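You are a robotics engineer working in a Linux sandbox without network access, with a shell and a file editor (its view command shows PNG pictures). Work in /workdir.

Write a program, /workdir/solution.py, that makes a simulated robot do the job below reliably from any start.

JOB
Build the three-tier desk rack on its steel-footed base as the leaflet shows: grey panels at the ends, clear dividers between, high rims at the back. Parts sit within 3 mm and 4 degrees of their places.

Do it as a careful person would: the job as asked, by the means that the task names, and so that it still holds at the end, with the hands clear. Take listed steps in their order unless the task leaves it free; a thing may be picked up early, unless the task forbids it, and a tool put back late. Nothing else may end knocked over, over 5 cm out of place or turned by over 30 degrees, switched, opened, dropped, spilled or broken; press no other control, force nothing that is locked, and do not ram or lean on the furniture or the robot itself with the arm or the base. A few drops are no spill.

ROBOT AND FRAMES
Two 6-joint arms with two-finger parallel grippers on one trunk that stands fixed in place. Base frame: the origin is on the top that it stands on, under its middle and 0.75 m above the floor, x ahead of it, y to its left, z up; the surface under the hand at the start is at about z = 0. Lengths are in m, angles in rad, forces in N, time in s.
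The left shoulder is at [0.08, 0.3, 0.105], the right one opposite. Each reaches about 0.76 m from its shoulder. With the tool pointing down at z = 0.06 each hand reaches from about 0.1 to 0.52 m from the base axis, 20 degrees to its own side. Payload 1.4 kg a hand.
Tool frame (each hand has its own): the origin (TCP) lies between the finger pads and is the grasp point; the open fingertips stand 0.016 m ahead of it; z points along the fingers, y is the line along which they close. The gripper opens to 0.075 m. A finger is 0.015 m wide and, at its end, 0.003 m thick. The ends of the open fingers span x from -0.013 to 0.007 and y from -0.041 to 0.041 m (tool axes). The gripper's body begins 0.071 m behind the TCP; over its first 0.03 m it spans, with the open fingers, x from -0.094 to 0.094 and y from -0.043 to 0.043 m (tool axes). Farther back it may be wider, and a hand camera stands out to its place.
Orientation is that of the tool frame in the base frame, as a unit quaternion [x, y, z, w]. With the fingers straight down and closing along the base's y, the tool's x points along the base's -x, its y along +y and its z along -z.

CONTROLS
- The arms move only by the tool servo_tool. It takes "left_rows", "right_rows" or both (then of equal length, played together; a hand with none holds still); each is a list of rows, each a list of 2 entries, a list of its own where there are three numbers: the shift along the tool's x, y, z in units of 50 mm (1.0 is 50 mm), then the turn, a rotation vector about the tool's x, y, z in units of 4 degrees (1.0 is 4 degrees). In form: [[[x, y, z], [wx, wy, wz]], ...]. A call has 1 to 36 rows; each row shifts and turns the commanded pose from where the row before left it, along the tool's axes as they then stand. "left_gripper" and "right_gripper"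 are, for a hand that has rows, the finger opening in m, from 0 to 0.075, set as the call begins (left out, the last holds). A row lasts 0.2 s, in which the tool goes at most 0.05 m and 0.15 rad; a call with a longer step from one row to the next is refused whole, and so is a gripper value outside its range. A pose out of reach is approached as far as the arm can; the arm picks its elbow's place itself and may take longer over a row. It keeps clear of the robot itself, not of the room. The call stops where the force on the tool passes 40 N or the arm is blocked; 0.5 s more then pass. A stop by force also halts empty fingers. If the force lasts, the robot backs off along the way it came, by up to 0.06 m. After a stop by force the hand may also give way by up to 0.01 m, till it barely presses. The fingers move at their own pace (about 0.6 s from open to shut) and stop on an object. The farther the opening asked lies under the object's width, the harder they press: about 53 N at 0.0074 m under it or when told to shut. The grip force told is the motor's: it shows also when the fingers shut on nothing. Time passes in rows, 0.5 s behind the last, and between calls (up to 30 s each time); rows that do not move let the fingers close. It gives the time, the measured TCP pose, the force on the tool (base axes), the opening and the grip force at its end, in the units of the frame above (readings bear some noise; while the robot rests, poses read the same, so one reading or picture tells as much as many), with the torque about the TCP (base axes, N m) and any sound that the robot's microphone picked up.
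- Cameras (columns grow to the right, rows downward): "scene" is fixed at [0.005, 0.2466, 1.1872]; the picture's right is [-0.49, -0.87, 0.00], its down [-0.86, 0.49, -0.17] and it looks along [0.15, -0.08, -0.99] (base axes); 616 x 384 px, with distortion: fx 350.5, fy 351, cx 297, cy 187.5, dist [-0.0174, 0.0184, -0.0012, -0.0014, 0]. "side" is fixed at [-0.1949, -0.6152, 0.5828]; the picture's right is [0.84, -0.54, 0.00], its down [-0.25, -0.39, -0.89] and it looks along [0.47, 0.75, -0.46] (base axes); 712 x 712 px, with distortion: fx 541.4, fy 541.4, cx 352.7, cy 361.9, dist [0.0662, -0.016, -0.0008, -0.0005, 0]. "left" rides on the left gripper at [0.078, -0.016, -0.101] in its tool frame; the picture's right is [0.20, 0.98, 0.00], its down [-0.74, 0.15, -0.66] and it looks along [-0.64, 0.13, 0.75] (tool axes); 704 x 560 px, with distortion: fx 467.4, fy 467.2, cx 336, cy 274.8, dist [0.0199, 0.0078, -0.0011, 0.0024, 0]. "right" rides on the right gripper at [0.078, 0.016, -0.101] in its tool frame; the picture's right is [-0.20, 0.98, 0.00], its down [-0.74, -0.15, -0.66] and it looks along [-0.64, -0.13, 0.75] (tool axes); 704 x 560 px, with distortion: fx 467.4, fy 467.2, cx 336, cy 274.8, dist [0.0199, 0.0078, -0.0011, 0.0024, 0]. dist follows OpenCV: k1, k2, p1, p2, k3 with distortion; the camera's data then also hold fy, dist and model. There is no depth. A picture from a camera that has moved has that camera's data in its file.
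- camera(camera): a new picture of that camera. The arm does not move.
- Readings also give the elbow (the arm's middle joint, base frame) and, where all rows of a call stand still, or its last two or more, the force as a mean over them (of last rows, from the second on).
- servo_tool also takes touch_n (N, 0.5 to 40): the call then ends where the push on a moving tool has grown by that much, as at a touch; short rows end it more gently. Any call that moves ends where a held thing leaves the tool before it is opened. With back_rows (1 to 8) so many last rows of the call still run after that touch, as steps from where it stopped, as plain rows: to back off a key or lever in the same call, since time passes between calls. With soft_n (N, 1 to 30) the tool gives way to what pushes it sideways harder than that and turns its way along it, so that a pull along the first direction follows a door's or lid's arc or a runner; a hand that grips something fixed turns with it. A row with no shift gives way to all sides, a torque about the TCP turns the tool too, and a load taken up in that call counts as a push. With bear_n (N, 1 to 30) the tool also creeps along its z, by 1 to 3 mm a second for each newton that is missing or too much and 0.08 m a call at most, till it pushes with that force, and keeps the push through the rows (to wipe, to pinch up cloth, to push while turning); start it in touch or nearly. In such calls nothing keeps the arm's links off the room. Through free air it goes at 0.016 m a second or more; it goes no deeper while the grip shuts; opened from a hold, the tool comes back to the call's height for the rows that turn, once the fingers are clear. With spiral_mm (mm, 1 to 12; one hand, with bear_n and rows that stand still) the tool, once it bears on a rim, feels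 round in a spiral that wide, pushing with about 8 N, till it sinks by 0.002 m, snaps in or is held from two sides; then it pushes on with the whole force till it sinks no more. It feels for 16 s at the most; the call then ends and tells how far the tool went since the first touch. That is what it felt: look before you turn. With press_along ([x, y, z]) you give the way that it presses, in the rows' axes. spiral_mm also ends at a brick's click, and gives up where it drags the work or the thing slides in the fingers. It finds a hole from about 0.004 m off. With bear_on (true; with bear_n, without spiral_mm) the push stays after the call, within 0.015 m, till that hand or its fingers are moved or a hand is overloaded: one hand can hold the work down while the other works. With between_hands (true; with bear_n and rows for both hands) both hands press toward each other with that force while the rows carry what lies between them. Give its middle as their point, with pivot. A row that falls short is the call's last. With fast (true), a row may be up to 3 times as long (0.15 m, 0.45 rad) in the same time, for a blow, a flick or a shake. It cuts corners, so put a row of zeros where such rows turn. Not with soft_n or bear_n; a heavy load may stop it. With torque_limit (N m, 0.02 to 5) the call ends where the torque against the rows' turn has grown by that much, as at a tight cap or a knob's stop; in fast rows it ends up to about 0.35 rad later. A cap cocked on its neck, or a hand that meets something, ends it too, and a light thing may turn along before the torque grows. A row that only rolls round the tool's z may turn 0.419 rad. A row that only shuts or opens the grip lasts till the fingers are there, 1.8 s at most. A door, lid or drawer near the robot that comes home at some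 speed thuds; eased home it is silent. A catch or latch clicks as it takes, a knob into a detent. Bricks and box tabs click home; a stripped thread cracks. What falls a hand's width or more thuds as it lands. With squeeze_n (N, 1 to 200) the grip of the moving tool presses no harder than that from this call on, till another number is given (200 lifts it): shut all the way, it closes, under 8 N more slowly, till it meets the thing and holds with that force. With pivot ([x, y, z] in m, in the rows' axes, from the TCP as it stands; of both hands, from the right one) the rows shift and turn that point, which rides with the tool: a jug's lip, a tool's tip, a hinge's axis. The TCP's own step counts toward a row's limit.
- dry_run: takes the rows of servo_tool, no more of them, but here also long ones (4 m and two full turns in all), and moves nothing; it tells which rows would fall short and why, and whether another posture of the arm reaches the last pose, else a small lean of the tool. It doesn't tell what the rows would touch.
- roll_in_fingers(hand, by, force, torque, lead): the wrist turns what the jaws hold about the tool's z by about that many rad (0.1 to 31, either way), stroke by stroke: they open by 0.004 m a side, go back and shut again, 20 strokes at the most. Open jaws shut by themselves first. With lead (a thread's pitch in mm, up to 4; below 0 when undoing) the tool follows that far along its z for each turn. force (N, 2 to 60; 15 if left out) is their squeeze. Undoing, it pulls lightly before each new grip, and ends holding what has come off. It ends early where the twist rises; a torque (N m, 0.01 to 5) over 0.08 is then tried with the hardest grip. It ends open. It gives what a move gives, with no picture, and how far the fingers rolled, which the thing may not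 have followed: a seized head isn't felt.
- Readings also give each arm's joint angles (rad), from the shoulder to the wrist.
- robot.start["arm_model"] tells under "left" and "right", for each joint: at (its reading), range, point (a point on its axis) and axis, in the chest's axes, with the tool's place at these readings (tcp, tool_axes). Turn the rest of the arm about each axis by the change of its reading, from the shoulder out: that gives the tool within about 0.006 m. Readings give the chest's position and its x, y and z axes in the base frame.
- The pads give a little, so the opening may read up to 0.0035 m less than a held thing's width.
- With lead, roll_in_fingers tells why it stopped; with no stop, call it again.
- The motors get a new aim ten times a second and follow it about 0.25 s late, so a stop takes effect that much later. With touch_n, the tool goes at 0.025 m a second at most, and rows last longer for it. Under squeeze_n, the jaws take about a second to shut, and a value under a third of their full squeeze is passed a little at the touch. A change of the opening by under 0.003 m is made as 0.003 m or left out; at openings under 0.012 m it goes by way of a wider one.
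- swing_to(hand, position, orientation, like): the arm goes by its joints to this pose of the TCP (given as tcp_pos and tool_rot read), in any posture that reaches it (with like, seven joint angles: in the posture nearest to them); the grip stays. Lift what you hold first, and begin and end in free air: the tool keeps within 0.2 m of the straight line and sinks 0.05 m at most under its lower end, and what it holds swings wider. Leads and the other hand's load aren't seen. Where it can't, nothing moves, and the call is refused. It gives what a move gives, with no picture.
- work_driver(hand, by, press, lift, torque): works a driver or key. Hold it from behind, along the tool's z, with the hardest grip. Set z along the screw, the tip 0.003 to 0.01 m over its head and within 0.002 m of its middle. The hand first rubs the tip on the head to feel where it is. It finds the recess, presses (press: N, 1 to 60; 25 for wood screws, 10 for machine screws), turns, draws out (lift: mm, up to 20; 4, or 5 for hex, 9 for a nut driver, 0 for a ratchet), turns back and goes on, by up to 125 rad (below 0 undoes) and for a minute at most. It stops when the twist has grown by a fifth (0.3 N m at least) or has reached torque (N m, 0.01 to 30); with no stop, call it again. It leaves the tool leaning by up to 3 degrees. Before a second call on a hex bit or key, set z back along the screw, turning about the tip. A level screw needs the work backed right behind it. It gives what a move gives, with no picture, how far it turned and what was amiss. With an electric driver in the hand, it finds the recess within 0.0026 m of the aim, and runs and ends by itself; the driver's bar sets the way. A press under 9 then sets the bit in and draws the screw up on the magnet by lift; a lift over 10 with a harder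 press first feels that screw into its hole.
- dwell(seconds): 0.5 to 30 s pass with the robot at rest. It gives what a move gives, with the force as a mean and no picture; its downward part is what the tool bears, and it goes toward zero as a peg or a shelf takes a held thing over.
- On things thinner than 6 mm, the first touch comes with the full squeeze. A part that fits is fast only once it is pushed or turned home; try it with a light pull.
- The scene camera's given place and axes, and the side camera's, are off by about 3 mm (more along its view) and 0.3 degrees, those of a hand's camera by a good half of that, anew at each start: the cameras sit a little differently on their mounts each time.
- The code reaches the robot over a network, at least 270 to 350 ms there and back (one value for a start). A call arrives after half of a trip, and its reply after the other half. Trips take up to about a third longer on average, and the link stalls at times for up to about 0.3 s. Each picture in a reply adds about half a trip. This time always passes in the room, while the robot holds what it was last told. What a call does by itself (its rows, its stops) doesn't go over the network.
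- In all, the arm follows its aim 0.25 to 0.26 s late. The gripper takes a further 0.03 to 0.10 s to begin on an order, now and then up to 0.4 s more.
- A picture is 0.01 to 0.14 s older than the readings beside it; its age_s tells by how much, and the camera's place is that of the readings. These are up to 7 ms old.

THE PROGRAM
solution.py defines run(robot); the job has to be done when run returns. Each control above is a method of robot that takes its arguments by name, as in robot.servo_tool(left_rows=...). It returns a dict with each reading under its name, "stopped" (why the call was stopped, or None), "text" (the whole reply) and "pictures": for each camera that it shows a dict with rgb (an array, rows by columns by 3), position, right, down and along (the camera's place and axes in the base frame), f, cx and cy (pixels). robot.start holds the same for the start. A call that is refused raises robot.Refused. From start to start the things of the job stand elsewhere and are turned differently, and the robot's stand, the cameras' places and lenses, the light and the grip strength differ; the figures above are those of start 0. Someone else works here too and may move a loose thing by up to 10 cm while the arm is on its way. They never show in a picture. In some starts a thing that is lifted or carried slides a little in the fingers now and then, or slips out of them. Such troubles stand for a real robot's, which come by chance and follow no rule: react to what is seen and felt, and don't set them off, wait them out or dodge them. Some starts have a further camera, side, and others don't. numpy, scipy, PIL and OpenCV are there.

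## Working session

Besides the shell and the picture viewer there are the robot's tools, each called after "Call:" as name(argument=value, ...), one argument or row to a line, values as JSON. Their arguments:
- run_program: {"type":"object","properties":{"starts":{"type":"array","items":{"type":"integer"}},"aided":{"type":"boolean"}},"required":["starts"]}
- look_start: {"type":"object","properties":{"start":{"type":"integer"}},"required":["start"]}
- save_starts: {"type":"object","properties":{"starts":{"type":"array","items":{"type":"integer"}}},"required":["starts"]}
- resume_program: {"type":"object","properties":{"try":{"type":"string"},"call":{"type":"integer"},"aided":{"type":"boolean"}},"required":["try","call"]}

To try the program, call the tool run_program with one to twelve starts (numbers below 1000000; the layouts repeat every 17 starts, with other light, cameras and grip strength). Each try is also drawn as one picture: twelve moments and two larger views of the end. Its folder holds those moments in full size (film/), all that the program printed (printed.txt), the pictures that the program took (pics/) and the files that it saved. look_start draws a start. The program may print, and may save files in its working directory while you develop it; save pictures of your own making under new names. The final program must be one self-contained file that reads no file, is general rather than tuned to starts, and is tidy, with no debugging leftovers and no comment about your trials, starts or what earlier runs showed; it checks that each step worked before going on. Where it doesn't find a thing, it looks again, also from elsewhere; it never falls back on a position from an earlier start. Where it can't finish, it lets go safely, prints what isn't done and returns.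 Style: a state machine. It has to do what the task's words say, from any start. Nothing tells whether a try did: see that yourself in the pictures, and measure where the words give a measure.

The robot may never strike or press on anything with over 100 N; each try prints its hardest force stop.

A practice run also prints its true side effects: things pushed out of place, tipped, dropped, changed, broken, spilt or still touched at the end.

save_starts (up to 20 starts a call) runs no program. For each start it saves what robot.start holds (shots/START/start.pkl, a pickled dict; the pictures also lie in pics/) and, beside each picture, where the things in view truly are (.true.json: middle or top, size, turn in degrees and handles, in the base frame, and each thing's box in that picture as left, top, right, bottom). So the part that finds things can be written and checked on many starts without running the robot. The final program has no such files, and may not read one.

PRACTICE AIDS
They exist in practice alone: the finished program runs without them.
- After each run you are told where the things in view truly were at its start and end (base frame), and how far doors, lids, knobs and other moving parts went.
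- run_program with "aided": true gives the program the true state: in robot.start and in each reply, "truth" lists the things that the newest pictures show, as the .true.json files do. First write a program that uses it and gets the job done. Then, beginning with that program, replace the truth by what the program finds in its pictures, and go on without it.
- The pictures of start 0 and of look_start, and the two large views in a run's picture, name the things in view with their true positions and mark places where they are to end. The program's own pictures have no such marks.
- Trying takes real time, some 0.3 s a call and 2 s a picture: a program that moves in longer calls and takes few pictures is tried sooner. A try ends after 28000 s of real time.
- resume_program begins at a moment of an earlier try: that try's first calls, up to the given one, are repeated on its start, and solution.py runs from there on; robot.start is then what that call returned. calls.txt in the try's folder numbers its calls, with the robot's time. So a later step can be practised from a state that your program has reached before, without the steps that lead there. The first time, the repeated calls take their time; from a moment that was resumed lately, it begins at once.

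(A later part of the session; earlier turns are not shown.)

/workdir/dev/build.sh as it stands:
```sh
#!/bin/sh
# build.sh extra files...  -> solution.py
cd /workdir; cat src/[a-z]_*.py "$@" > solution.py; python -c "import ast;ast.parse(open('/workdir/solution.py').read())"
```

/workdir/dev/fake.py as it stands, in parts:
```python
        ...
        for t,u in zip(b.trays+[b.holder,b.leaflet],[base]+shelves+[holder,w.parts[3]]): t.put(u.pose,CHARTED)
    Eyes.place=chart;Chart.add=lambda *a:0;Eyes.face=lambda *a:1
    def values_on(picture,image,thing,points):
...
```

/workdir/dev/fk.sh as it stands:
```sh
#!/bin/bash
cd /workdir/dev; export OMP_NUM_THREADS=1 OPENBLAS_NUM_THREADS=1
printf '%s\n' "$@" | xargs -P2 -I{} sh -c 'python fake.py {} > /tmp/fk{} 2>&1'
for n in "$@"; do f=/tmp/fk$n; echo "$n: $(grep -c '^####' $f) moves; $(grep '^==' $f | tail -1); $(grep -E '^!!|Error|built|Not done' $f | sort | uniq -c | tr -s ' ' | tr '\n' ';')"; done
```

Call:
run_program(
  starts=[200,210,211,212,213,214,215,216,217,221,227,228],
  aided=true,
)

```text
start 200: the program crashed; ended at 4 s after 2 calls; force stops 0; side effects: none; picture: runs/021_start200/film.png
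truly, at the start (base frame, m): rack base middle [0.202, 0.16, 0.029], turned 83.0 degrees; grey end panel middle [0.243, -0.115, 0.055], turned -90.0 degrees; clear rack divider middle [0.243, -0.159, 0.055], turned -90.0 degrees; grey end panel middle [0.243, -0.203, 0.055], turned -90.0 degrees; black rack shelf middle [0.102, 0.491, 0.025], turned 157.0 degrees; grey end panel middle [0.243, -0.247, 0.055], turned -90.0 degrees; clear rack divider middle [0.243, -0.291, 0.055], turned -90.0 degrees; grey end panel middle [0.243, -0.335, 0.055], turned -90.0 degrees; black rack shelf middle [0.383, 0.248, 0.025], turned -83.0 degrees; leaflet middle [0.522, -0.196, 0.133], turned -92.0 degrees
truly, at the end (base frame, m): rack base middle [0.202, 0.16, 0.029], turned 83.0 degrees; grey end panel middle [0.243, -0.115, 0.055], turned -90.0 degrees; clear rack divider middle [0.243, -0.159, 0.055], turned -90.0 degrees; grey end panel middle [0.243, -0.203, 0.055], turned -90.0 degrees; black rack shelf middle [0.102, 0.491, 0.025], turned 157.0 degrees; grey end panel middle [0.243, -0.247, 0.055], turned -90.0 degrees; clear rack divider middle [0.243, -0.291, 0.055], turned -90.0 degrees; grey end panel middle [0.243, -0.335, 0.055], turned -90.0 degrees; black rack shelf middle [0.383, 0.248, 0.025], turned -83.0 degrees; leaflet middle [0.522, -0.196, 0.133], turned -92.0 degrees
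Traceback (most recent call last):
  File "solution.py", line 2313, in run
    Builder(robot).work()
    ~~~~~~~~~~~~~~~~~~~^^
  File "solution.py", line 1935, in work
    state = state()
  File "solution.py", line 2071, in begin
    arm.follow(np.linspace(arm.joints(), RAISED, 10)[1:], rest=0, free=False)
    ~~~~~~~~~~^^^^^^^^^^^^^^^^^^^^^^^^^^^^^^^^^^^^^^^^^^^^^^^^^^^^^^^^^^^^^^^
  File "solution.py", line 2360, in follow_logged
    log("   #%d t%.0f %s n%d at %s miss %s dq %s F %s w %.4f" % (self.world.robot.n, self.world.robot.time, self.side[0], len(path), W[:3, 3].round(4), mmdeg(e), ((self.joints() - path[-1]) * 1000).round().astype(int), r[self.side + "_contact_force"], self.width))
                                                                                                                                                                                                                           ~^^^^^^^^^^^^^^^^^^^^^^^^^^^^^^
TypeError: 'function' object is not subscriptable

start 210: the simulator could not run this start; take another

start 211: the program crashed; ended at 4 s after 2 calls; force stops 0; side effects: none; picture: runs/021_start211/film.png
truly, at the start (base frame, m): rack base middle [0.262, 0.348, 0.029], turned 73.0 degrees; grey end panel middle [0.293, 0.135, 0.055], turned -90.0 degrees; clear rack divider middle [0.293, 0.091, 0.055], turned -90.0 degrees; grey end panel middle [0.293, 0.047, 0.055], turned -90.0 degrees; black rack shelf middle [0.132, 0.702, 0.025], turned -103.0 degrees; grey end panel middle [0.293, 0.003, 0.055], turned -90.0 degrees; clear rack divider middle [0.293, -0.041, 0.055], turned -90.0 degrees; grey end panel middle [0.293, -0.085, 0.055], turned -90.0 degrees; black rack shelf middle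 [0.426, 0.724, 0.025], turned -167.0 degrees; leaflet middle [0.57, 0.053, 0.133], turned -102.0 degrees
truly, at the end (base frame, m): rack base middle [0.262, 0.348, 0.029], turned 73.0 degrees; grey end panel middle [0.293, 0.135, 0.055], turned -90.0 degrees; clear rack divider middle [0.293, 0.091, 0.055], turned -90.0 degrees; grey end panel middle [0.293, 0.047, 0.055], turned -90.0 degrees; black rack shelf middle [0.132, 0.702, 0.025], turned -103.0 degrees; grey end panel middle [0.293, 0.003, 0.055], turned -90.0 degrees; clear rack divider middle [0.293, -0.041, 0.055], turned -90.0 degrees; grey end panel middle [0.293, -0.085, 0.055], turned -90.0 degrees; black rack shelf middle [0.426, 0.724, 0.025], turned -167.0 degrees; leaflet middle [0.57, 0.053, 0.133], turned -102.0 degrees
Traceback (most recent call last):
  File "solution.py", line 2313, in run
    Builder(robot).work()
    ~~~~~~~~~~~~~~~~~~~^^
  File "solution.py", line 1935, in work
    state = state()
  File "solution.py", line 2071, in begin
    arm.follow(np.linspace(arm.joints(), RAISED, 10)[1:], rest=0, free=False)
    ~~~~~~~~~~^^^^^^^^^^^^^^^^^^^^^^^^^^^^^^^^^^^^^^^^^^^^^^^^^^^^^^^^^^^^^^^
  File "solution.py", line 2360, in follow_logged
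    log("   #%d t%.0f %s n%d at %s miss %s dq %s F %s w %.4f" % (self.world.robot.n, self.world.robot.time, self.side[0], len(path), W[:3, 3].round(4), mmdeg(e), ((self.joints() - path[-1]) * 1000).round().astype(int), r[self.side + "_contact_force"], self.width))
                                                                                                                                                                                                                           ~^^^^^^^^^^^^^^^^^^^^^^^^^^^^^^
TypeError: 'function' object is not subscriptable

start 212: the program crashed; ended at 4 s after 2 calls; force stops 0; side effects: none; picture: runs/021_start212/film.png
truly, at the start (base frame, m): rack base middle [0.225, 0.201, 0.029], turned 82.0 degrees; grey end panel middle [0.243, -0.065, 0.055], turned -90.0 degrees; clear rack divider middle [0.243, -0.109, 0.055], turned -90.0 degrees; grey end panel middle [0.243, -0.153, 0.055], turned -90.0 degrees; black rack shelf middle [0.162, 0.569, 0.025], turned 79.0 degrees; grey end panel middle [0.243, -0.197, 0.055], turned -90.0 degrees; clear rack divider middle [0.243, -0.241, 0.055], turned -90.0 degrees; grey end panel middle [0.243, -0.285, 0.055], turned -90.0 degrees; black rack shelf middle [0.416, 0.496, 0.025], turned 163.0 degrees; leaflet middle [0.515, -0.176, 0.133], turned -79.0 degrees
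truly, at the end (base frame, m): rack base middle [0.225, 0.201, 0.029], turned 82.0 degrees; grey end panel middle [0.243, -0.065, 0.055], turned -90.0 degrees; clear rack divider middle [0.243, -0.109, 0.055], turned -90.0 degrees; grey end panel middle [0.243, -0.153, 0.055], turned -90.0 degrees; black rack shelf middle [0.162, 0.569, 0.025], turned 79.0 degrees; grey end panel middle [0.243, -0.197, 0.055], turned -90.0 degrees; clear rack divider middle [0.243, -0.241, 0.055], turned -90.0 degrees; grey end panel middle [0.243, -0.285, 0.055], turned -90.0 degrees; black rack shelf middle [0.416, 0.496, 0.025], turned 163.0 degrees; leaflet middle [0.515, -0.176, 0.133], turned -79.0 degrees
Traceback (most recent call last):
  File "solution.py", line 2313, in run
    Builder(robot).work()
    ~~~~~~~~~~~~~~~~~~~^^
  File "solution.py", line 1935, in work
    state = state()
  File "solution.py", line 2071, in begin
    arm.follow(np.linspace(arm.joints(), RAISED, 10)[1:], rest=0, free=False)
    ~~~~~~~~~~^^^^^^^^^^^^^^^^^^^^^^^^^^^^^^^^^^^^^^^^^^^^^^^^^^^^^^^^^^^^^^^
  File "solution.py", line 2360, in follow_logged
    log("   #%d t%.0f %s n%d at %s miss %s dq %s F %s w %.4f" % (self.world.robot.n, self.world.robot.time, self.side[0], len(path), W[:3, 3].round(4), mmdeg(e), ((self.joints() - path[-1]) * 1000).round().astype(int), r[self.side + "_contact_force"], self.width))
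                                                                                                                                                                                                                           ~^^^^^^^^^^^^^^^^^^^^^^^^^^^^^^
TypeError: 'function' object is not subscriptable

start 213: the program crashed; ended at 4 s after 2 calls; force stops 0; side effects: none; picture: runs/021_start213/film.png
truly, at the start (base frame, m): rack base middle [0.269, -0.122, 0.029], turned -91.0 degrees; grey end panel middle [0.293, -0.365, 0.055], turned -90.0 degrees; clear rack divider middle [0.293, -0.409, 0.055], turned -90.0 degrees; grey end panel middle [0.293, -0.453, 0.055], turned -90.0 degrees; black rack shelf middle [0.23, 0.251, 0.025], turned 94.0 degrees; grey end panel middle [0.293, -0.497, 0.055], turned -90.0 degrees; clear rack divider middle [0.293, -0.541, 0.055], turned -90.0 degrees; grey end panel middle [0.293, -0.585, 0.055], turned -90.0 degrees; black rack shelf middle [0.524, 0.223, 0.025], turned 49.0 degrees; leaflet middle [0.516, -0.359, 0.133], turned -70.0 degrees
truly, at the end (base frame, m): rack base middle [0.269, -0.122, 0.029], turned -91.0 degrees; grey end panel middle [0.293, -0.365, 0.055], turned -90.0 degrees; clear rack divider middle [0.293, -0.409, 0.055], turned -90.0 degrees; grey end panel middle [0.293, -0.453, 0.055], turned -90.0 degrees; black rack shelf middle [0.23, 0.251, 0.025], turned 94.0 degrees; grey end panel middle [0.293, -0.497, 0.055], turned -90.0 degrees; clear rack divider middle [0.293, -0.541, 0.055], turned -90.0 degrees; grey end panel middle [0.293, -0.585, 0.055], turned -90.0 degrees; black rack shelf middle [0.524, 0.223, 0.025], turned 49.0 degrees; leaflet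 middle [0.516, -0.359, 0.133], turned -70.0 degrees
Traceback (most recent call last):
  File "solution.py", line 2313, in run
    Builder(robot).work()
    ~~~~~~~~~~~~~~~~~~~^^
  File "solution.py", line 1935, in work
    state = state()
  File "solution.py", line 2071, in begin
    arm.follow(np.linspace(arm.joints(), RAISED, 10)[1:], rest=0, free=False)
    ~~~~~~~~~~^^^^^^^^^^^^^^^^^^^^^^^^^^^^^^^^^^^^^^^^^^^^^^^^^^^^^^^^^^^^^^^
  File "solution.py", line 2360, in follow_logged
    log("   #%d t%.0f %s n%d at %s miss %s dq %s F %s w %.4f" % (self.world.robot.n, self.world.robot.time, self.side[0], len(path), W[:3, 3].round(4), mmdeg(e), ((self.joints() - path[-1]) * 1000).round().astype(int), r[self.side + "_contact_force"], self.width))
                                                                                                                                                                                                                           ~^^^^^^^^^^^^^^^^^^^^^^^^^^^^^^
TypeError: 'function' object is not subscriptable

start 214: the program crashed; ended at 4 s after 2 calls; force stops 0; side effects: none; picture: runs/021_start214/film.png
truly, at the start (base frame, m): rack base middle [0.219, -0.094, 0.029], turned -177.0 degrees; grey end panel middle [0.293, -0.365, 0.055], turned -90.0 degrees; clear rack divider middle [0.293, -0.409, 0.055], turned -90.0 degrees; grey end panel middle [0.293, -0.453, 0.055], turned -90.0 degrees; black rack shelf middle [0.229, 0.175, 0.025], turned 96.0 degrees; grey end panel middle [0.293, -0.497, 0.055], turned -90.0 degrees; clear rack divider middle [0.293, -0.541, 0.055], turned -90.0 degrees; grey end panel middle [0.293, -0.585, 0.055], turned -90.0 degrees; black rack shelf middle [0.515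, 0.083, 0.025], turned 90.0 degrees; leaflet middle [0.505, -0.498, 0.133], turned -100.0 degrees
truly, at the end (base frame, m): rack base middle [0.219, -0.094, 0.029], turned -177.0 degrees; grey end panel middle [0.293, -0.365, 0.055], turned -90.0 degrees; clear rack divider middle [0.293, -0.409, 0.055], turned -90.0 degrees; grey end panel middle [0.293, -0.453, 0.055], turned -90.0 degrees; black rack shelf middle [0.229, 0.175, 0.025], turned 96.0 degrees; grey end panel middle [0.293, -0.497, 0.055], turned -90.0 degrees; clear rack divider middle [0.293, -0.541, 0.055], turned -90.0 degrees; grey end panel middle [0.293, -0.585, 0.055], turned -90.0 degrees; black rack shelf middle [0.515, 0.083, 0.025], turned 90.0 degrees; leaflet middle [0.505, -0.498, 0.133], turned -100.0 degrees
Traceback (most recent call last):
  File "solution.py", line 2313, in run
    Builder(robot).work()
    ~~~~~~~~~~~~~~~~~~~^^
  File "solution.py", line 1935, in work
    state = state()
  File "solution.py", line 2071, in begin
    arm.follow(np.linspace(arm.joints(), RAISED, 10)[1:], rest=0, free=False)
    ~~~~~~~~~~^^^^^^^^^^^^^^^^^^^^^^^^^^^^^^^^^^^^^^^^^^^^^^^^^^^^^^^^^^^^^^^
  File "solution.py", line 2360, in follow_logged
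    log("   #%d t%.0f %s n%d at %s miss %s dq %s F %s w %.4f" % (self.world.robot.n, self.world.robot.time, self.side[0], len(path), W[:3, 3].round(4), mmdeg(e), ((self.joints() - path[-1]) * 1000).round().astype(int), r[self.side + "_contact_force"], self.width))
                                                                                                                                                                                                                           ~^^^^^^^^^^^^^^^^^^^^^^^^^^^^^^
TypeError: 'function' object is not subscriptable

start 215: the program crashed; ended at 4 s after 2 calls; force stops 0; side effects: none; picture: runs/021_start215/film.png
truly, at the start (base frame, m): rack base middle [0.283, 0.21, 0.029], turned -147.0 degrees; grey end panel middle [0.293, 0.035, 0.055], turned -90.0 degrees; clear rack divider middle [0.293, -0.009, 0.055], turned -90.0 degrees; grey end panel middle [0.293, -0.053, 0.055], turned -90.0 degrees; black rack shelf middle [0.147, 0.53, 0.025], turned -29.0 degrees; grey end panel middle [0.293, -0.097, 0.055], turned -90.0 degrees; clear rack divider middle [0.293, -0.141, 0.055], turned -90.0 degrees; grey end panel middle [0.293, -0.185, 0.055], turned -90.0 degrees; black rack shelf middle [0.426, 0.547, 0.025], turned -102.0 degrees; leaflet middle [0.58, -0.06, 0.133], turned -94.0 degrees
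truly, at the end (base frame, m): rack base middle [0.283, 0.21, 0.029], turned -147.0 degrees; grey end panel middle [0.293, 0.035, 0.055], turned -90.0 degrees; clear rack divider middle [0.293, -0.009, 0.055], turned -90.0 degrees; grey end panel middle [0.293, -0.053, 0.055], turned -90.0 degrees; black rack shelf middle [0.147, 0.53, 0.025], turned -29.0 degrees; grey end panel middle [0.293, -0.097, 0.055], turned -90.0 degrees; clear rack divider middle [0.293, -0.141, 0.055], turned -90.0 degrees; grey end panel middle [0.293, -0.185, 0.055], turned -90.0 degrees; black rack shelf middle [0.426, 0.547, 0.025], turned -102.0 degrees; leaflet middle [0.58, -0.06, 0.133], turned -94.0 degrees
Traceback (most recent call last):
  File "solution.py", line 2313, in run
    Builder(robot).work()
    ~~~~~~~~~~~~~~~~~~~^^
  File "solution.py", line 1935, in work
    state = state()
  File "solution.py", line 2071, in begin
    arm.follow(np.linspace(arm.joints(), RAISED, 10)[1:], rest=0, free=False)
    ~~~~~~~~~~^^^^^^^^^^^^^^^^^^^^^^^^^^^^^^^^^^^^^^^^^^^^^^^^^^^^^^^^^^^^^^^
  File "solution.py", line 2360, in follow_logged
    log("   #%d t%.0f %s n%d at %s miss %s dq %s F %s w %.4f" % (self.world.robot.n, self.world.robot.time, self.side[0], len(path), W[:3, 3].round(4), mmdeg(e), ((self.joints() - path[-1]) * 1000).round().astype(int), r[self.side + "_contact_force"], self.width))
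                                                                                                                                                                                                                           ~^^^^^^^^^^^^^^^^^^^^^^^^^^^^^^
TypeError: 'function' object is not subscriptable

start 216: the program crashed; ended at 4 s after 2 calls; force stops 0; side effects: none; picture: runs/021_start216/film.png
truly, at the start (base frame, m): rack base middle [0.24, 0.037, 0.029], turned 57.0 degrees; grey end panel middle [0.293, -0.165, 0.055], turned -90.0 degrees; clear rack divider middle [0.293, -0.209, 0.055], turned -90.0 degrees; grey end panel middle [0.293, -0.253, 0.055], turned -90.0 degrees; black rack shelf middle [0.211, 0.426, 0.025], turned -95.0 degrees; grey end panel middle [0.293, -0.297, 0.055], turned -90.0 degrees; clear rack divider middle [0.293, -0.341, 0.055], turned -90.0 degrees; grey end panel middle [0.293, -0.385, 0.055], turned -90.0 degrees; black rack shelf middle [0.525, 0.437, 0.025], turned 126.0 degrees; leaflet middle [0.618, -0.143, 0.133], turned -87.0 degrees
truly, at the end (base frame, m): rack base middle [0.24, 0.037, 0.029], turned 57.0 degrees; grey end panel middle [0.293, -0.165, 0.055], turned -90.0 degrees; clear rack divider middle [0.293, -0.209, 0.055], turned -90.0 degrees; grey end panel middle [0.293, -0.253, 0.055], turned -90.0 degrees; black rack shelf middle [0.211, 0.426, 0.025], turned -95.0 degrees; grey end panel middle [0.293, -0.297, 0.055], turned -90.0 degrees; clear rack divider middle [0.293, -0.341, 0.055], turned -90.0 degrees; grey end panel middle [0.293, -0.385, 0.055], turned -90.0 degrees; black rack shelf middle [0.525, 0.437, 0.025], turned 126.0 degrees; leaflet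 middle [0.618, -0.143, 0.133], turned -87.0 degrees
Traceback (most recent call last):
  File "solution.py", line 2313, in run
    Builder(robot).work()
    ~~~~~~~~~~~~~~~~~~~^^
  File "solution.py", line 1935, in work
    state = state()
  File "solution.py", line 2071, in begin
    arm.follow(np.linspace(arm.joints(), RAISED, 10)[1:], rest=0, free=False)
    ~~~~~~~~~~^^^^^^^^^^^^^^^^^^^^^^^^^^^^^^^^^^^^^^^^^^^^^^^^^^^^^^^^^^^^^^^
  File "solution.py", line 2360, in follow_logged
    log("   #%d t%.0f %s n%d at %s miss %s dq %s F %s w %.4f" % (self.world.robot.n, self.world.robot.time, self.side[0], len(path), W[:3, 3].round(4), mmdeg(e), ((self.joints() - path[-1]) * 1000).round().astype(int), r[self.side + "_contact_force"], self.width))
                                                                                                                                                                                                                           ~^^^^^^^^^^^^^^^^^^^^^^^^^^^^^^
TypeError: 'function' object is not subscriptable

start 217: the program crashed; ended at 4 s after 2 calls; force stops 0; side effects: none; picture: runs/021_start217/film.png
truly, at the start (base frame, m): rack base middle [0.202, 0.16, 0.029], turned 83.0 degrees; grey end panel middle [0.243, -0.115, 0.055], turned -90.0 degrees; clear rack divider middle [0.243, -0.159, 0.055], turned -90.0 degrees; grey end panel middle [0.243, -0.203, 0.055], turned -90.0 degrees; black rack shelf middle [0.102, 0.491, 0.025], turned 157.0 degrees; grey end panel middle [0.243, -0.247, 0.055], turned -90.0 degrees; clear rack divider middle [0.243, -0.291, 0.055], turned -90.0 degrees; grey end panel middle [0.243, -0.335, 0.055], turned -90.0 degrees; black rack shelf middle [0.383,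 0.248, 0.025], turned -83.0 degrees; leaflet middle [0.522, -0.196, 0.133], turned -93.0 degrees
truly, at the end (base frame, m): rack base middle [0.202, 0.16, 0.029], turned 83.0 degrees; grey end panel middle [0.243, -0.115, 0.055], turned -90.0 degrees; clear rack divider middle [0.243, -0.159, 0.055], turned -90.0 degrees; grey end panel middle [0.243, -0.203, 0.055], turned -90.0 degrees; black rack shelf middle [0.102, 0.491, 0.025], turned 157.0 degrees; grey end panel middle [0.243, -0.247, 0.055], turned -90.0 degrees; clear rack divider middle [0.243, -0.291, 0.055], turned -90.0 degrees; grey end panel middle [0.243, -0.335, 0.055], turned -90.0 degrees; black rack shelf middle [0.383, 0.248, 0.025], turned -83.0 degrees; leaflet middle [0.522, -0.196, 0.133], turned -93.0 degrees
Traceback (most recent call last):
  File "solution.py", line 2313, in run
    Builder(robot).work()
    ~~~~~~~~~~~~~~~~~~~^^
  File "solution.py", line 1935, in work
    state = state()
  File "solution.py", line 2071, in begin
    arm.follow(np.linspace(arm.joints(), RAISED, 10)[1:], rest=0, free=False)
    ~~~~~~~~~~^^^^^^^^^^^^^^^^^^^^^^^^^^^^^^^^^^^^^^^^^^^^^^^^^^^^^^^^^^^^^^^
  File "solution.py", line 2360, in follow_logged
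    log("   #%d t%.0f %s n%d at %s miss %s dq %s F %s w %.4f" % (self.world.robot.n, self.world.robot.time, self.side[0], len(path), W[:3, 3].round(4), mmdeg(e), ((self.joints() - path[-1]) * 1000).round().astype(int), r[self.side + "_contact_force"], self.width))
                                                                                                                                                                                                                           ~^^^^^^^^^^^^^^^^^^^^^^^^^^^^^^
TypeError: 'function' object is not subscriptable

start 221: the program crashed; ended at 4 s after 2 calls; force stops 0; side effects: none; picture: runs/021_start221/film.png
truly, at the start (base frame, m): rack base middle [0.241, 0.207, 0.029], turned 101.0 degrees; grey end panel middle [0.243, -0.015, 0.055], turned -90.0 degrees; clear rack divider middle [0.243, -0.059, 0.055], turned -90.0 degrees; grey end panel middle [0.243, -0.103, 0.055], turned -90.0 degrees; black rack shelf middle [0.147, 0.57, 0.025], turned -71.0 degrees; grey end panel middle [0.243, -0.147, 0.055], turned -90.0 degrees; clear rack divider middle [0.243, -0.191, 0.055], turned -90.0 degrees; grey end panel middle [0.243, -0.235, 0.055], turned -90.0 degrees; black rack shelf middle [0.452, 0.531, 0.025], turned 40.0 degrees; leaflet middle [0.49, -0.133, 0.133], turned -80.0 degrees
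truly, at the end (base frame, m): rack base middle [0.241, 0.207, 0.029], turned 101.0 degrees; grey end panel middle [0.243, -0.015, 0.055], turned -90.0 degrees; clear rack divider middle [0.243, -0.059, 0.055], turned -90.0 degrees; grey end panel middle [0.243, -0.103, 0.055], turned -90.0 degrees; black rack shelf middle [0.147, 0.57, 0.025], turned -71.0 degrees; grey end panel middle [0.243, -0.147, 0.055], turned -90.0 degrees; clear rack divider middle [0.243, -0.191, 0.055], turned -90.0 degrees; grey end panel middle [0.243, -0.235, 0.055], turned -90.0 degrees; black rack shelf middle [0.452, 0.531, 0.025], turned 40.0 degrees; leaflet middle [0.49, -0.133, 0.133], turned -80.0 degrees
Traceback (most recent call last):
  File "solution.py", line 2313, in run
    Builder(robot).work()
    ~~~~~~~~~~~~~~~~~~~^^
  File "solution.py", line 1935, in work
    state = state()
  File "solution.py", line 2071, in begin
    arm.follow(np.linspace(arm.joints(), RAISED, 10)[1:], rest=0, free=False)
    ~~~~~~~~~~^^^^^^^^^^^^^^^^^^^^^^^^^^^^^^^^^^^^^^^^^^^^^^^^^^^^^^^^^^^^^^^
  File "solution.py", line 2360, in follow_logged
    log("   #%d t%.0f %s n%d at %s miss %s dq %s F %s w %.4f" % (self.world.robot.n, self.world.robot.time, self.side[0], len(path), W[:3, 3].round(4), mmdeg(e), ((self.joints() - path[-1]) * 1000).round().astype(int), r[self.side + "_contact_force"], self.width))
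                                                                                                                                                                                                                           ~^^^^^^^^^^^^^^^^^^^^^^^^^^^^^^
TypeError: 'function' object is not subscriptable

start 227: the simulator could not run this start; take another

start 228: the program crashed; ended at 4 s after 2 calls; force stops 0; side effects: none; picture: runs/021_start228/film.png
truly, at the start (base frame, m): rack base middle [0.262, 0.348, 0.029], turned 73.0 degrees; grey end panel middle [0.293, 0.135, 0.055], turned -90.0 degrees; clear rack divider middle [0.293, 0.091, 0.055], turned -90.0 degrees; grey end panel middle [0.293, 0.047, 0.055], turned -90.0 degrees; black rack shelf middle [0.132, 0.702, 0.025], turned -103.0 degrees; grey end panel middle [0.293, 0.003, 0.055], turned -90.0 degrees; clear rack divider middle [0.293, -0.041, 0.055], turned -90.0 degrees; grey end panel middle [0.293, -0.085, 0.055], turned -90.0 degrees; black rack shelf middle [0.426, 0.724, 0.025], turned -167.0 degrees; leaflet middle [0.57, 0.053, 0.133], turned -102.0 degrees
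truly, at the end (base frame, m): rack base middle [0.262, 0.348, 0.029], turned 73.0 degrees; grey end panel middle [0.293, 0.135, 0.055], turned -90.0 degrees; clear rack divider middle [0.293, 0.091, 0.055], turned -90.0 degrees; grey end panel middle [0.293, 0.047, 0.055], turned -90.0 degrees; black rack shelf middle [0.132, 0.702, 0.025], turned -103.0 degrees; grey end panel middle [0.293, 0.003, 0.055], turned -90.0 degrees; clear rack divider middle [0.293, -0.041, 0.055], turned -90.0 degrees; grey end panel middle [0.293, -0.085, 0.055], turned -90.0 degrees; black rack shelf middle [0.426, 0.724, 0.025], turned -167.0 degrees; leaflet middle [0.57, 0.053, 0.133], turned -102.0 degrees
Traceback (most recent call last):
  File "solution.py", line 2313, in run
    Builder(robot).work()
    ~~~~~~~~~~~~~~~~~~~^^
  File "solution.py", line 1935, in work
    state = state()
  File "solution.py", line 2071, in begin
    arm.follow(np.linspace(arm.joints(), RAISED, 10)[1:], rest=0, free=False)
    ~~~~~~~~~~^^^^^^^^^^^^^^^^^^^^^^^^^^^^^^^^^^^^^^^^^^^^^^^^^^^^^^^^^^^^^^^
  File "solution.py", line 2360, in follow_logged
    log("   #%d t%.0f %s n%d at %s miss %s dq %s F %s w %.4f" % (self.world.robot.n, self.world.robot.time, self.side[0], len(path), W[:3, 3].round(4), mmdeg(e), ((self.joints() - path[-1]) * 1000).round().astype(int), r[self.side + "_contact_force"], self.width))
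                                                                                                                                                                                                                           ~^^^^^^^^^^^^^^^^^^^^^^^^^^^^^^
TypeError: 'function' object is not subscriptable
```

```bash
cd /workdir; sed -i '/^MOST_ATTEMPTS = 10/d' dev/dbg2.py; rm -rf runs/021_*; dev/build.sh dev/dbg.py dev/dbg2.py; dev/fk.sh 13 6
```

```text
13: 10 moves; == finish  #282 t534 real 64;  1 !! ERROR Traceback (most recent call last):; 1 The rack is built.; 1 ValueError: not enough values to unpack (expected 2, got 0);
6: 10 moves; == finish  #285 t557 real 110;  1 !! ERROR Traceback (most recent call last):; 1 The rack is built.; 1 ValueError: not enough values to unpack (expected 2, got 0);
```

```bash
cd /workdir; grep -A8 ERROR /tmp/fk13 | tail -4; sed -i 's/Chart.add=lambda \*a:0;/Chart.add=lambda *a:0;Chart.table_top=lambda s,p:np.array(list(itertools.product(*zip(p.min(0)-[.05,0],p.max(0)+[0,.05]))));/' dev/fake.py; dev/fk.sh 13 7
```

```text
Setback in survey: not enough values to unpack (expected 2, got 0)
== recover  #22 t46 real 2
== identify  #22 t46 real 2
13: 10 moves; == finish  #288 t563 real 100;  1 The rack is built.;
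7: 11 moves; == finish  #307 t585 real 83;  1 The rack is built.;
```

Call:
run_program(
  starts=[200,211,212,213,214,215,216,221,244,261],
  aided=true,
)

```text
start 200: the program ran to its end; ended at 1055 s after 323 calls; force stops 0; side effects: none; picture: runs/022_start200/film.png
truly, at the start (base frame, m): rack base middle [0.202, 0.16, 0.029], turned 83.0 degrees; grey end panel middle [0.243, -0.115, 0.055], turned -90.0 degrees; clear rack divider middle [0.243, -0.159, 0.055], turned -90.0 degrees; grey end panel middle [0.243, -0.203, 0.055], turned -90.0 degrees; black rack shelf middle [0.102, 0.491, 0.025], turned 157.0 degrees; grey end panel middle [0.243, -0.247, 0.055], turned -90.0 degrees; clear rack divider middle [0.243, -0.291, 0.055], turned -90.0 degrees; grey end panel middle [0.243, -0.335, 0.055], turned -90.0 degrees; black rack shelf middle [0.383, 0.248, 0.025], turned -83.0 degrees; leaflet middle [0.522, -0.196, 0.133], turned -92.0 degrees
truly, at the end (base frame, m): rack base middle [0.239, 0.038, 0.029], turned -19.0 degrees; grey end panel middle [0.357, -0.002, 0.171], turned -19.0 degrees; clear rack divider middle [0.205, 0.049, 0.171], turned -19.0 degrees; grey end panel middle [0.121, 0.077, 0.171], turned -19.0 degrees; black rack shelf middle [0.239, 0.038, 0.237], turned -18.0 degrees; grey end panel middle [0.356, -0.002, 0.069], turned -19.0 degrees; clear rack divider middle [0.205, 0.049, 0.069], turned -19.0 degrees; grey end panel middle [0.121, 0.077, 0.069], turned -19.0 degrees; black rack shelf middle [0.239, 0.038, 0.135], turned -19.0 degrees; leaflet middle [0.522, -0.196, 0.133], turned -92.0 degrees
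Setback in approach: the shelf is not where it was
The rack is built.

start 211: the program ran to its end; ended at 1296 s after 425 calls; force stops 0; side effects: none; picture: runs/022_start211/film.png
truly, at the start (base frame, m): rack base middle [0.262, 0.348, 0.029], turned 73.0 degrees; grey end panel middle [0.293, 0.135, 0.055], turned -90.0 degrees; clear rack divider middle [0.293, 0.091, 0.055], turned -90.0 degrees; grey end panel middle [0.293, 0.047, 0.055], turned -90.0 degrees; black rack shelf middle [0.132, 0.702, 0.025], turned -103.0 degrees; grey end panel middle [0.293, 0.003, 0.055], turned -90.0 degrees; clear rack divider middle [0.293, -0.041, 0.055], turned -90.0 degrees; grey end panel middle [0.293, -0.085, 0.055], turned -90.0 degrees; black rack shelf middle [0.426, 0.724, 0.025], turned -167.0 degrees; leaflet middle [0.57, 0.053, 0.133], turned -102.0 degrees
truly, at the end (base frame, m): rack base middle [0.388, 0.427, 0.029], turned 160.0 degrees; grey end panel middle [0.272, 0.47, 0.069], turned -20.0 degrees; clear rack divider middle [0.422, 0.415, 0.171], turned -21.0 degrees; grey end panel middle [0.504, 0.384, 0.171], turned -20.0 degrees; black rack shelf middle [0.388, 0.427, 0.135], turned 160.0 degrees; grey end panel middle [0.272, 0.471, 0.171], turned -20.0 degrees; grey end panel middle [0.505, 0.384, 0.069], turned -20.0 degrees; black rack shelf middle [0.388, 0.427, 0.237], turned 159.0 degrees; leaflet middle [0.57, 0.053, 0.133], turned -102.0 degrees
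Setback in identify: the holder is not where it should be
The rack is built.

start 212: the program ran to its end; ended at 1025 s after 328 calls; force stops 0; side effects: none; picture: runs/022_start212/film.png
truly, at the start (base frame, m): rack base middle [0.225, 0.201, 0.029], turned 82.0 degrees; grey end panel middle [0.243, -0.065, 0.055], turned -90.0 degrees; clear rack divider middle [0.243, -0.109, 0.055], turned -90.0 degrees; grey end panel middle [0.243, -0.153, 0.055], turned -90.0 degrees; black rack shelf middle [0.162, 0.569, 0.025], turned 79.0 degrees; grey end panel middle [0.243, -0.197, 0.055], turned -90.0 degrees; clear rack divider middle [0.243, -0.241, 0.055], turned -90.0 degrees; grey end panel middle [0.243, -0.285, 0.055], turned -90.0 degrees; black rack shelf middle [0.416, 0.496, 0.025], turned 163.0 degrees; leaflet middle [0.515, -0.176, 0.133], turned -79.0 degrees
truly, at the end (base frame, m): rack base middle [0.347, 0.102, 0.029], turned 9.0 degrees; grey end panel middle [0.47, 0.121, 0.171], turned -171.0 degrees; clear rack divider middle [0.312, 0.096, 0.171], turned -171.0 degrees; grey end panel middle [0.469, 0.121, 0.069], turned -171.0 degrees; black rack shelf middle [0.347, 0.101, 0.135], turned 9.0 degrees; grey end panel middle [0.225, 0.082, 0.171], turned 9.0 degrees; clear rack divider middle [0.311, 0.096, 0.069], turned 9.0 degrees; grey end panel middle [0.225, 0.082, 0.069], turned 9.0 degrees; black rack shelf middle [0.347, 0.101, 0.237], turned 9.0 degrees; leaflet middle [0.515, -0.176, 0.133], turned -79.0 degrees
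The rack is built.

start 213: the program ran to its end; ended at 924 s after 301 calls; force stops 0; side effects: none; picture: runs/022_start213/film.png
truly, at the start (base frame, m): rack base middle [0.269, -0.122, 0.029], turned -91.0 degrees; grey end panel middle [0.293, -0.365, 0.055], turned -90.0 degrees; clear rack divider middle [0.293, -0.409, 0.055], turned -90.0 degrees; grey end panel middle [0.293, -0.453, 0.055], turned -90.0 degrees; black rack shelf middle [0.23, 0.251, 0.025], turned 94.0 degrees; grey end panel middle [0.293, -0.497, 0.055], turned -90.0 degrees; clear rack divider middle [0.293, -0.541, 0.055], turned -90.0 degrees; grey end panel middle [0.293, -0.585, 0.055], turned -90.0 degrees; black rack shelf middle [0.524, 0.223, 0.025], turned 49.0 degrees; leaflet middle [0.516, -0.359, 0.133], turned -70.0 degrees
truly, at the end (base frame, m): rack base middle [0.223, -0.053, 0.029], turned -47.0 degrees; grey end panel middle [0.307, -0.143, 0.069], turned -47.0 degrees; clear rack divider middle [0.198, -0.027, 0.171], turned -47.0 degrees; grey end panel middle [0.138, 0.038, 0.069], turned -47.0 degrees; black rack shelf middle [0.223, -0.053, 0.237], turned -47.0 degrees; grey end panel middle [0.307, -0.143, 0.171], turned -47.0 degrees; clear rack divider middle [0.198, -0.027, 0.069], turned -47.0 degrees; grey end panel middle [0.138, 0.038, 0.171], turned -47.0 degrees; black rack shelf middle [0.223, -0.053, 0.135], turned -47.0 degrees; leaflet middle [0.516, -0.359, 0.133], turned -70.0 degrees
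The rack is built.

start 214: the program ran to its end; ended at 1048 s after 370 calls; force stops 0; side effects: none; picture: runs/022_start214/film.png
truly, at the start (base frame, m): rack base middle [0.219, -0.094, 0.029], turned -177.0 degrees; grey end panel middle [0.293, -0.365, 0.055], turned -90.0 degrees; clear rack divider middle [0.293, -0.409, 0.055], turned -90.0 degrees; grey end panel middle [0.293, -0.453, 0.055], turned -90.0 degrees; black rack shelf middle [0.229, 0.175, 0.025], turned 96.0 degrees; grey end panel middle [0.293, -0.497, 0.055], turned -90.0 degrees; clear rack divider middle [0.293, -0.541, 0.055], turned -90.0 degrees; grey end panel middle [0.293, -0.585, 0.055], turned -90.0 degrees; black rack shelf middle [0.515, 0.083, 0.025], turned 90.0 degrees; leaflet middle [0.505, -0.498, 0.133], turned -100.0 degrees
truly, at the end (base frame, m): rack base middle [0.222, -0.107, 0.029], turned -38.0 degrees; grey end panel middle [0.125, -0.031, 0.069], turned -38.0 degrees; clear rack divider middle [0.194, -0.085, 0.171], turned -38.0 degrees; grey end panel middle [0.32, -0.184, 0.069], turned -38.0 degrees; black rack shelf middle [0.223, -0.107, 0.237], turned -38.0 degrees; clear rack divider middle [0.194, -0.085, 0.069], turned -38.0 degrees; grey end panel middle [0.32, -0.184, 0.171], turned -38.0 degrees; black rack shelf middle [0.223, -0.107, 0.135], turned -38.0 degrees; leaflet middle [0.505, -0.498, 0.133], turned -100.0 degrees
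Setback in grasp: the shelf has left the fingers
The rack is built.

start 215: the program ran to its end; ended at 1025 s after 343 calls; force stops 0; side effects: none; picture: runs/022_start215/film.png
truly, at the start (base frame, m): rack base middle [0.283, 0.21, 0.029], turned -147.0 degrees; grey end panel middle [0.293, 0.035, 0.055], turned -90.0 degrees; clear rack divider middle [0.293, -0.009, 0.055], turned -90.0 degrees; grey end panel middle [0.293, -0.053, 0.055], turned -90.0 degrees; black rack shelf middle [0.147, 0.53, 0.025], turned -29.0 degrees; grey end panel middle [0.293, -0.097, 0.055], turned -90.0 degrees; clear rack divider middle [0.293, -0.141, 0.055], turned -90.0 degrees; grey end panel middle [0.293, -0.185, 0.055], turned -90.0 degrees; black rack shelf middle [0.426, 0.547, 0.025], turned -102.0 degrees; leaflet middle [0.58, -0.06, 0.133], turned -94.0 degrees
truly, at the end (base frame, m): rack base middle [0.297, 0.19, 0.029], turned 146.0 degrees; grey end panel middle [0.195, 0.26, 0.171], turned -34.0 degrees; grey end panel middle [0.4, 0.12, 0.171], turned -34.0 degrees; black rack shelf middle [0.297, 0.19, 0.237], turned 146.0 degrees; grey end panel middle [0.195, 0.26, 0.069], turned -34.0 degrees; clear rack divider middle [0.327, 0.17, 0.069], turned -34.0 degrees; grey end panel middle [0.4, 0.12, 0.069], turned -34.0 degrees; black rack shelf middle [0.297, 0.19, 0.135], turned 146.0 degrees; leaflet middle [0.58, -0.06, 0.133], turned -94.0 degrees
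The rack is built.

start 216: the program ran to its end; ended at 880 s after 290 calls; force stops 0; side effects: none; picture: runs/022_start216/film.png
truly, at the start (base frame, m): rack base middle [0.24, 0.037, 0.029], turned 57.0 degrees; grey end panel middle [0.293, -0.165, 0.055], turned -90.0 degrees; clear rack divider middle [0.293, -0.209, 0.055], turned -90.0 degrees; grey end panel middle [0.293, -0.253, 0.055], turned -90.0 degrees; black rack shelf middle [0.211, 0.426, 0.025], turned -95.0 degrees; grey end panel middle [0.293, -0.297, 0.055], turned -90.0 degrees; clear rack divider middle [0.293, -0.341, 0.055], turned -90.0 degrees; grey end panel middle [0.293, -0.385, 0.055], turned -90.0 degrees; black rack shelf middle [0.525, 0.437, 0.025], turned 126.0 degrees; leaflet middle [0.618, -0.143, 0.133], turned -87.0 degrees
truly, at the end (base frame, m): rack base middle [0.284, 0.011, 0.029], turned 146.0 degrees; grey end panel middle [0.182, 0.081, 0.171], turned -35.0 degrees; clear rack divider middle [0.314, -0.01, 0.171], turned -35.0 degrees; grey end panel middle [0.182, 0.081, 0.069], turned -34.0 degrees; black rack shelf middle [0.285, 0.011, 0.237], turned 146.0 degrees; grey end panel middle [0.387, -0.06, 0.069], turned -34.0 degrees; clear rack divider middle [0.314, -0.01, 0.069], turned -34.0 degrees; grey end panel middle [0.387, -0.059, 0.171], turned -34.0 degrees; black rack shelf middle [0.284, 0.011, 0.135], turned 145.0 degrees; leaflet middle [0.618, -0.143, 0.133], turned -87.0 degrees
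The rack is built.

start 221: the program ran to its end; ended at 1040 s after 340 calls; force stops 0; side effects: none; picture: runs/022_start221/film.png
truly, at the start (base frame, m): rack base middle [0.241, 0.207, 0.029], turned 101.0 degrees; grey end panel middle [0.243, -0.015, 0.055], turned -90.0 degrees; clear rack divider middle [0.243, -0.059, 0.055], turned -90.0 degrees; grey end panel middle [0.243, -0.103, 0.055], turned -90.0 degrees; black rack shelf middle [0.147, 0.57, 0.025], turned -71.0 degrees; grey end panel middle [0.243, -0.147, 0.055], turned -90.0 degrees; clear rack divider middle [0.243, -0.191, 0.055], turned -90.0 degrees; grey end panel middle [0.243, -0.235, 0.055], turned -90.0 degrees; black rack shelf middle [0.452, 0.531, 0.025], turned 40.0 degrees; leaflet middle [0.49, -0.133, 0.133], turned -80.0 degrees
truly, at the end (base frame, m): rack base middle [0.299, 0.18, 0.029], turned -6.0 degrees; grey end panel middle [0.422, 0.166, 0.069], turned 174.0 degrees; clear rack divider middle [0.263, 0.184, 0.171], turned -7.0 degrees; grey end panel middle [0.422, 0.166, 0.171], turned -7.0 degrees; black rack shelf middle [0.299, 0.18, 0.237], turned -7.0 degrees; grey end panel middle [0.176, 0.194, 0.171], turned -7.0 degrees; clear rack divider middle [0.263, 0.184, 0.069], turned -6.0 degrees; grey end panel middle [0.176, 0.194, 0.069], turned -6.0 degrees; black rack shelf middle [0.299, 0.18, 0.135], turned -7.0 degrees; leaflet middle [0.49, -0.133, 0.133], turned -80.0 degrees
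Setback in approach: the base is not where it was
The rack is built.

start 244: the program ran to its end; ended at 1069 s after 363 calls; force stops 0; side effects: none; picture: runs/022_start244/film.png
truly, at the start (base frame, m): rack base middle [0.268, 0.206, 0.029], turned -92.0 degrees; grey end panel middle [0.243, -0.015, 0.055], turned -90.0 degrees; clear rack divider middle [0.243, -0.059, 0.055], turned -90.0 degrees; grey end panel middle [0.243, -0.103, 0.055], turned -90.0 degrees; black rack shelf middle [0.128, 0.581, 0.025], turned -99.0 degrees; grey end panel middle [0.243, -0.147, 0.055], turned -90.0 degrees; clear rack divider middle [0.243, -0.191, 0.055], turned -90.0 degrees; grey end panel middle [0.243, -0.235, 0.055], turned -90.0 degrees; black rack shelf middle [0.459, 0.601, 0.025], turned -66.0 degrees; leaflet middle [0.485, -0.008, 0.133], turned -97.0 degrees
truly, at the end (base frame, m): rack base middle [0.217, 0.094, 0.029], turned -10.0 degrees; grey end panel middle [0.095, 0.116, 0.171], turned -10.0 degrees; clear rack divider middle [0.181, 0.101, 0.171], turned -10.0 degrees; grey end panel middle [0.339, 0.072, 0.069], turned -10.0 degrees; black rack shelf middle [0.217, 0.095, 0.135], turned -10.0 degrees; grey end panel middle [0.339, 0.073, 0.171], turned -10.0 degrees; clear rack divider middle [0.181, 0.101, 0.069], turned -10.0 degrees; grey end panel middle [0.095, 0.117, 0.069], turned -10.0 degrees; black rack shelf middle [0.217, 0.094, 0.237], turned -10.0 degrees; leaflet middle [0.485, -0.008, 0.133], turned -97.0 degrees
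Setback in approach: the shelf is not where it was
The rack is built.

start 261: the simulator could not run this start; take another
```

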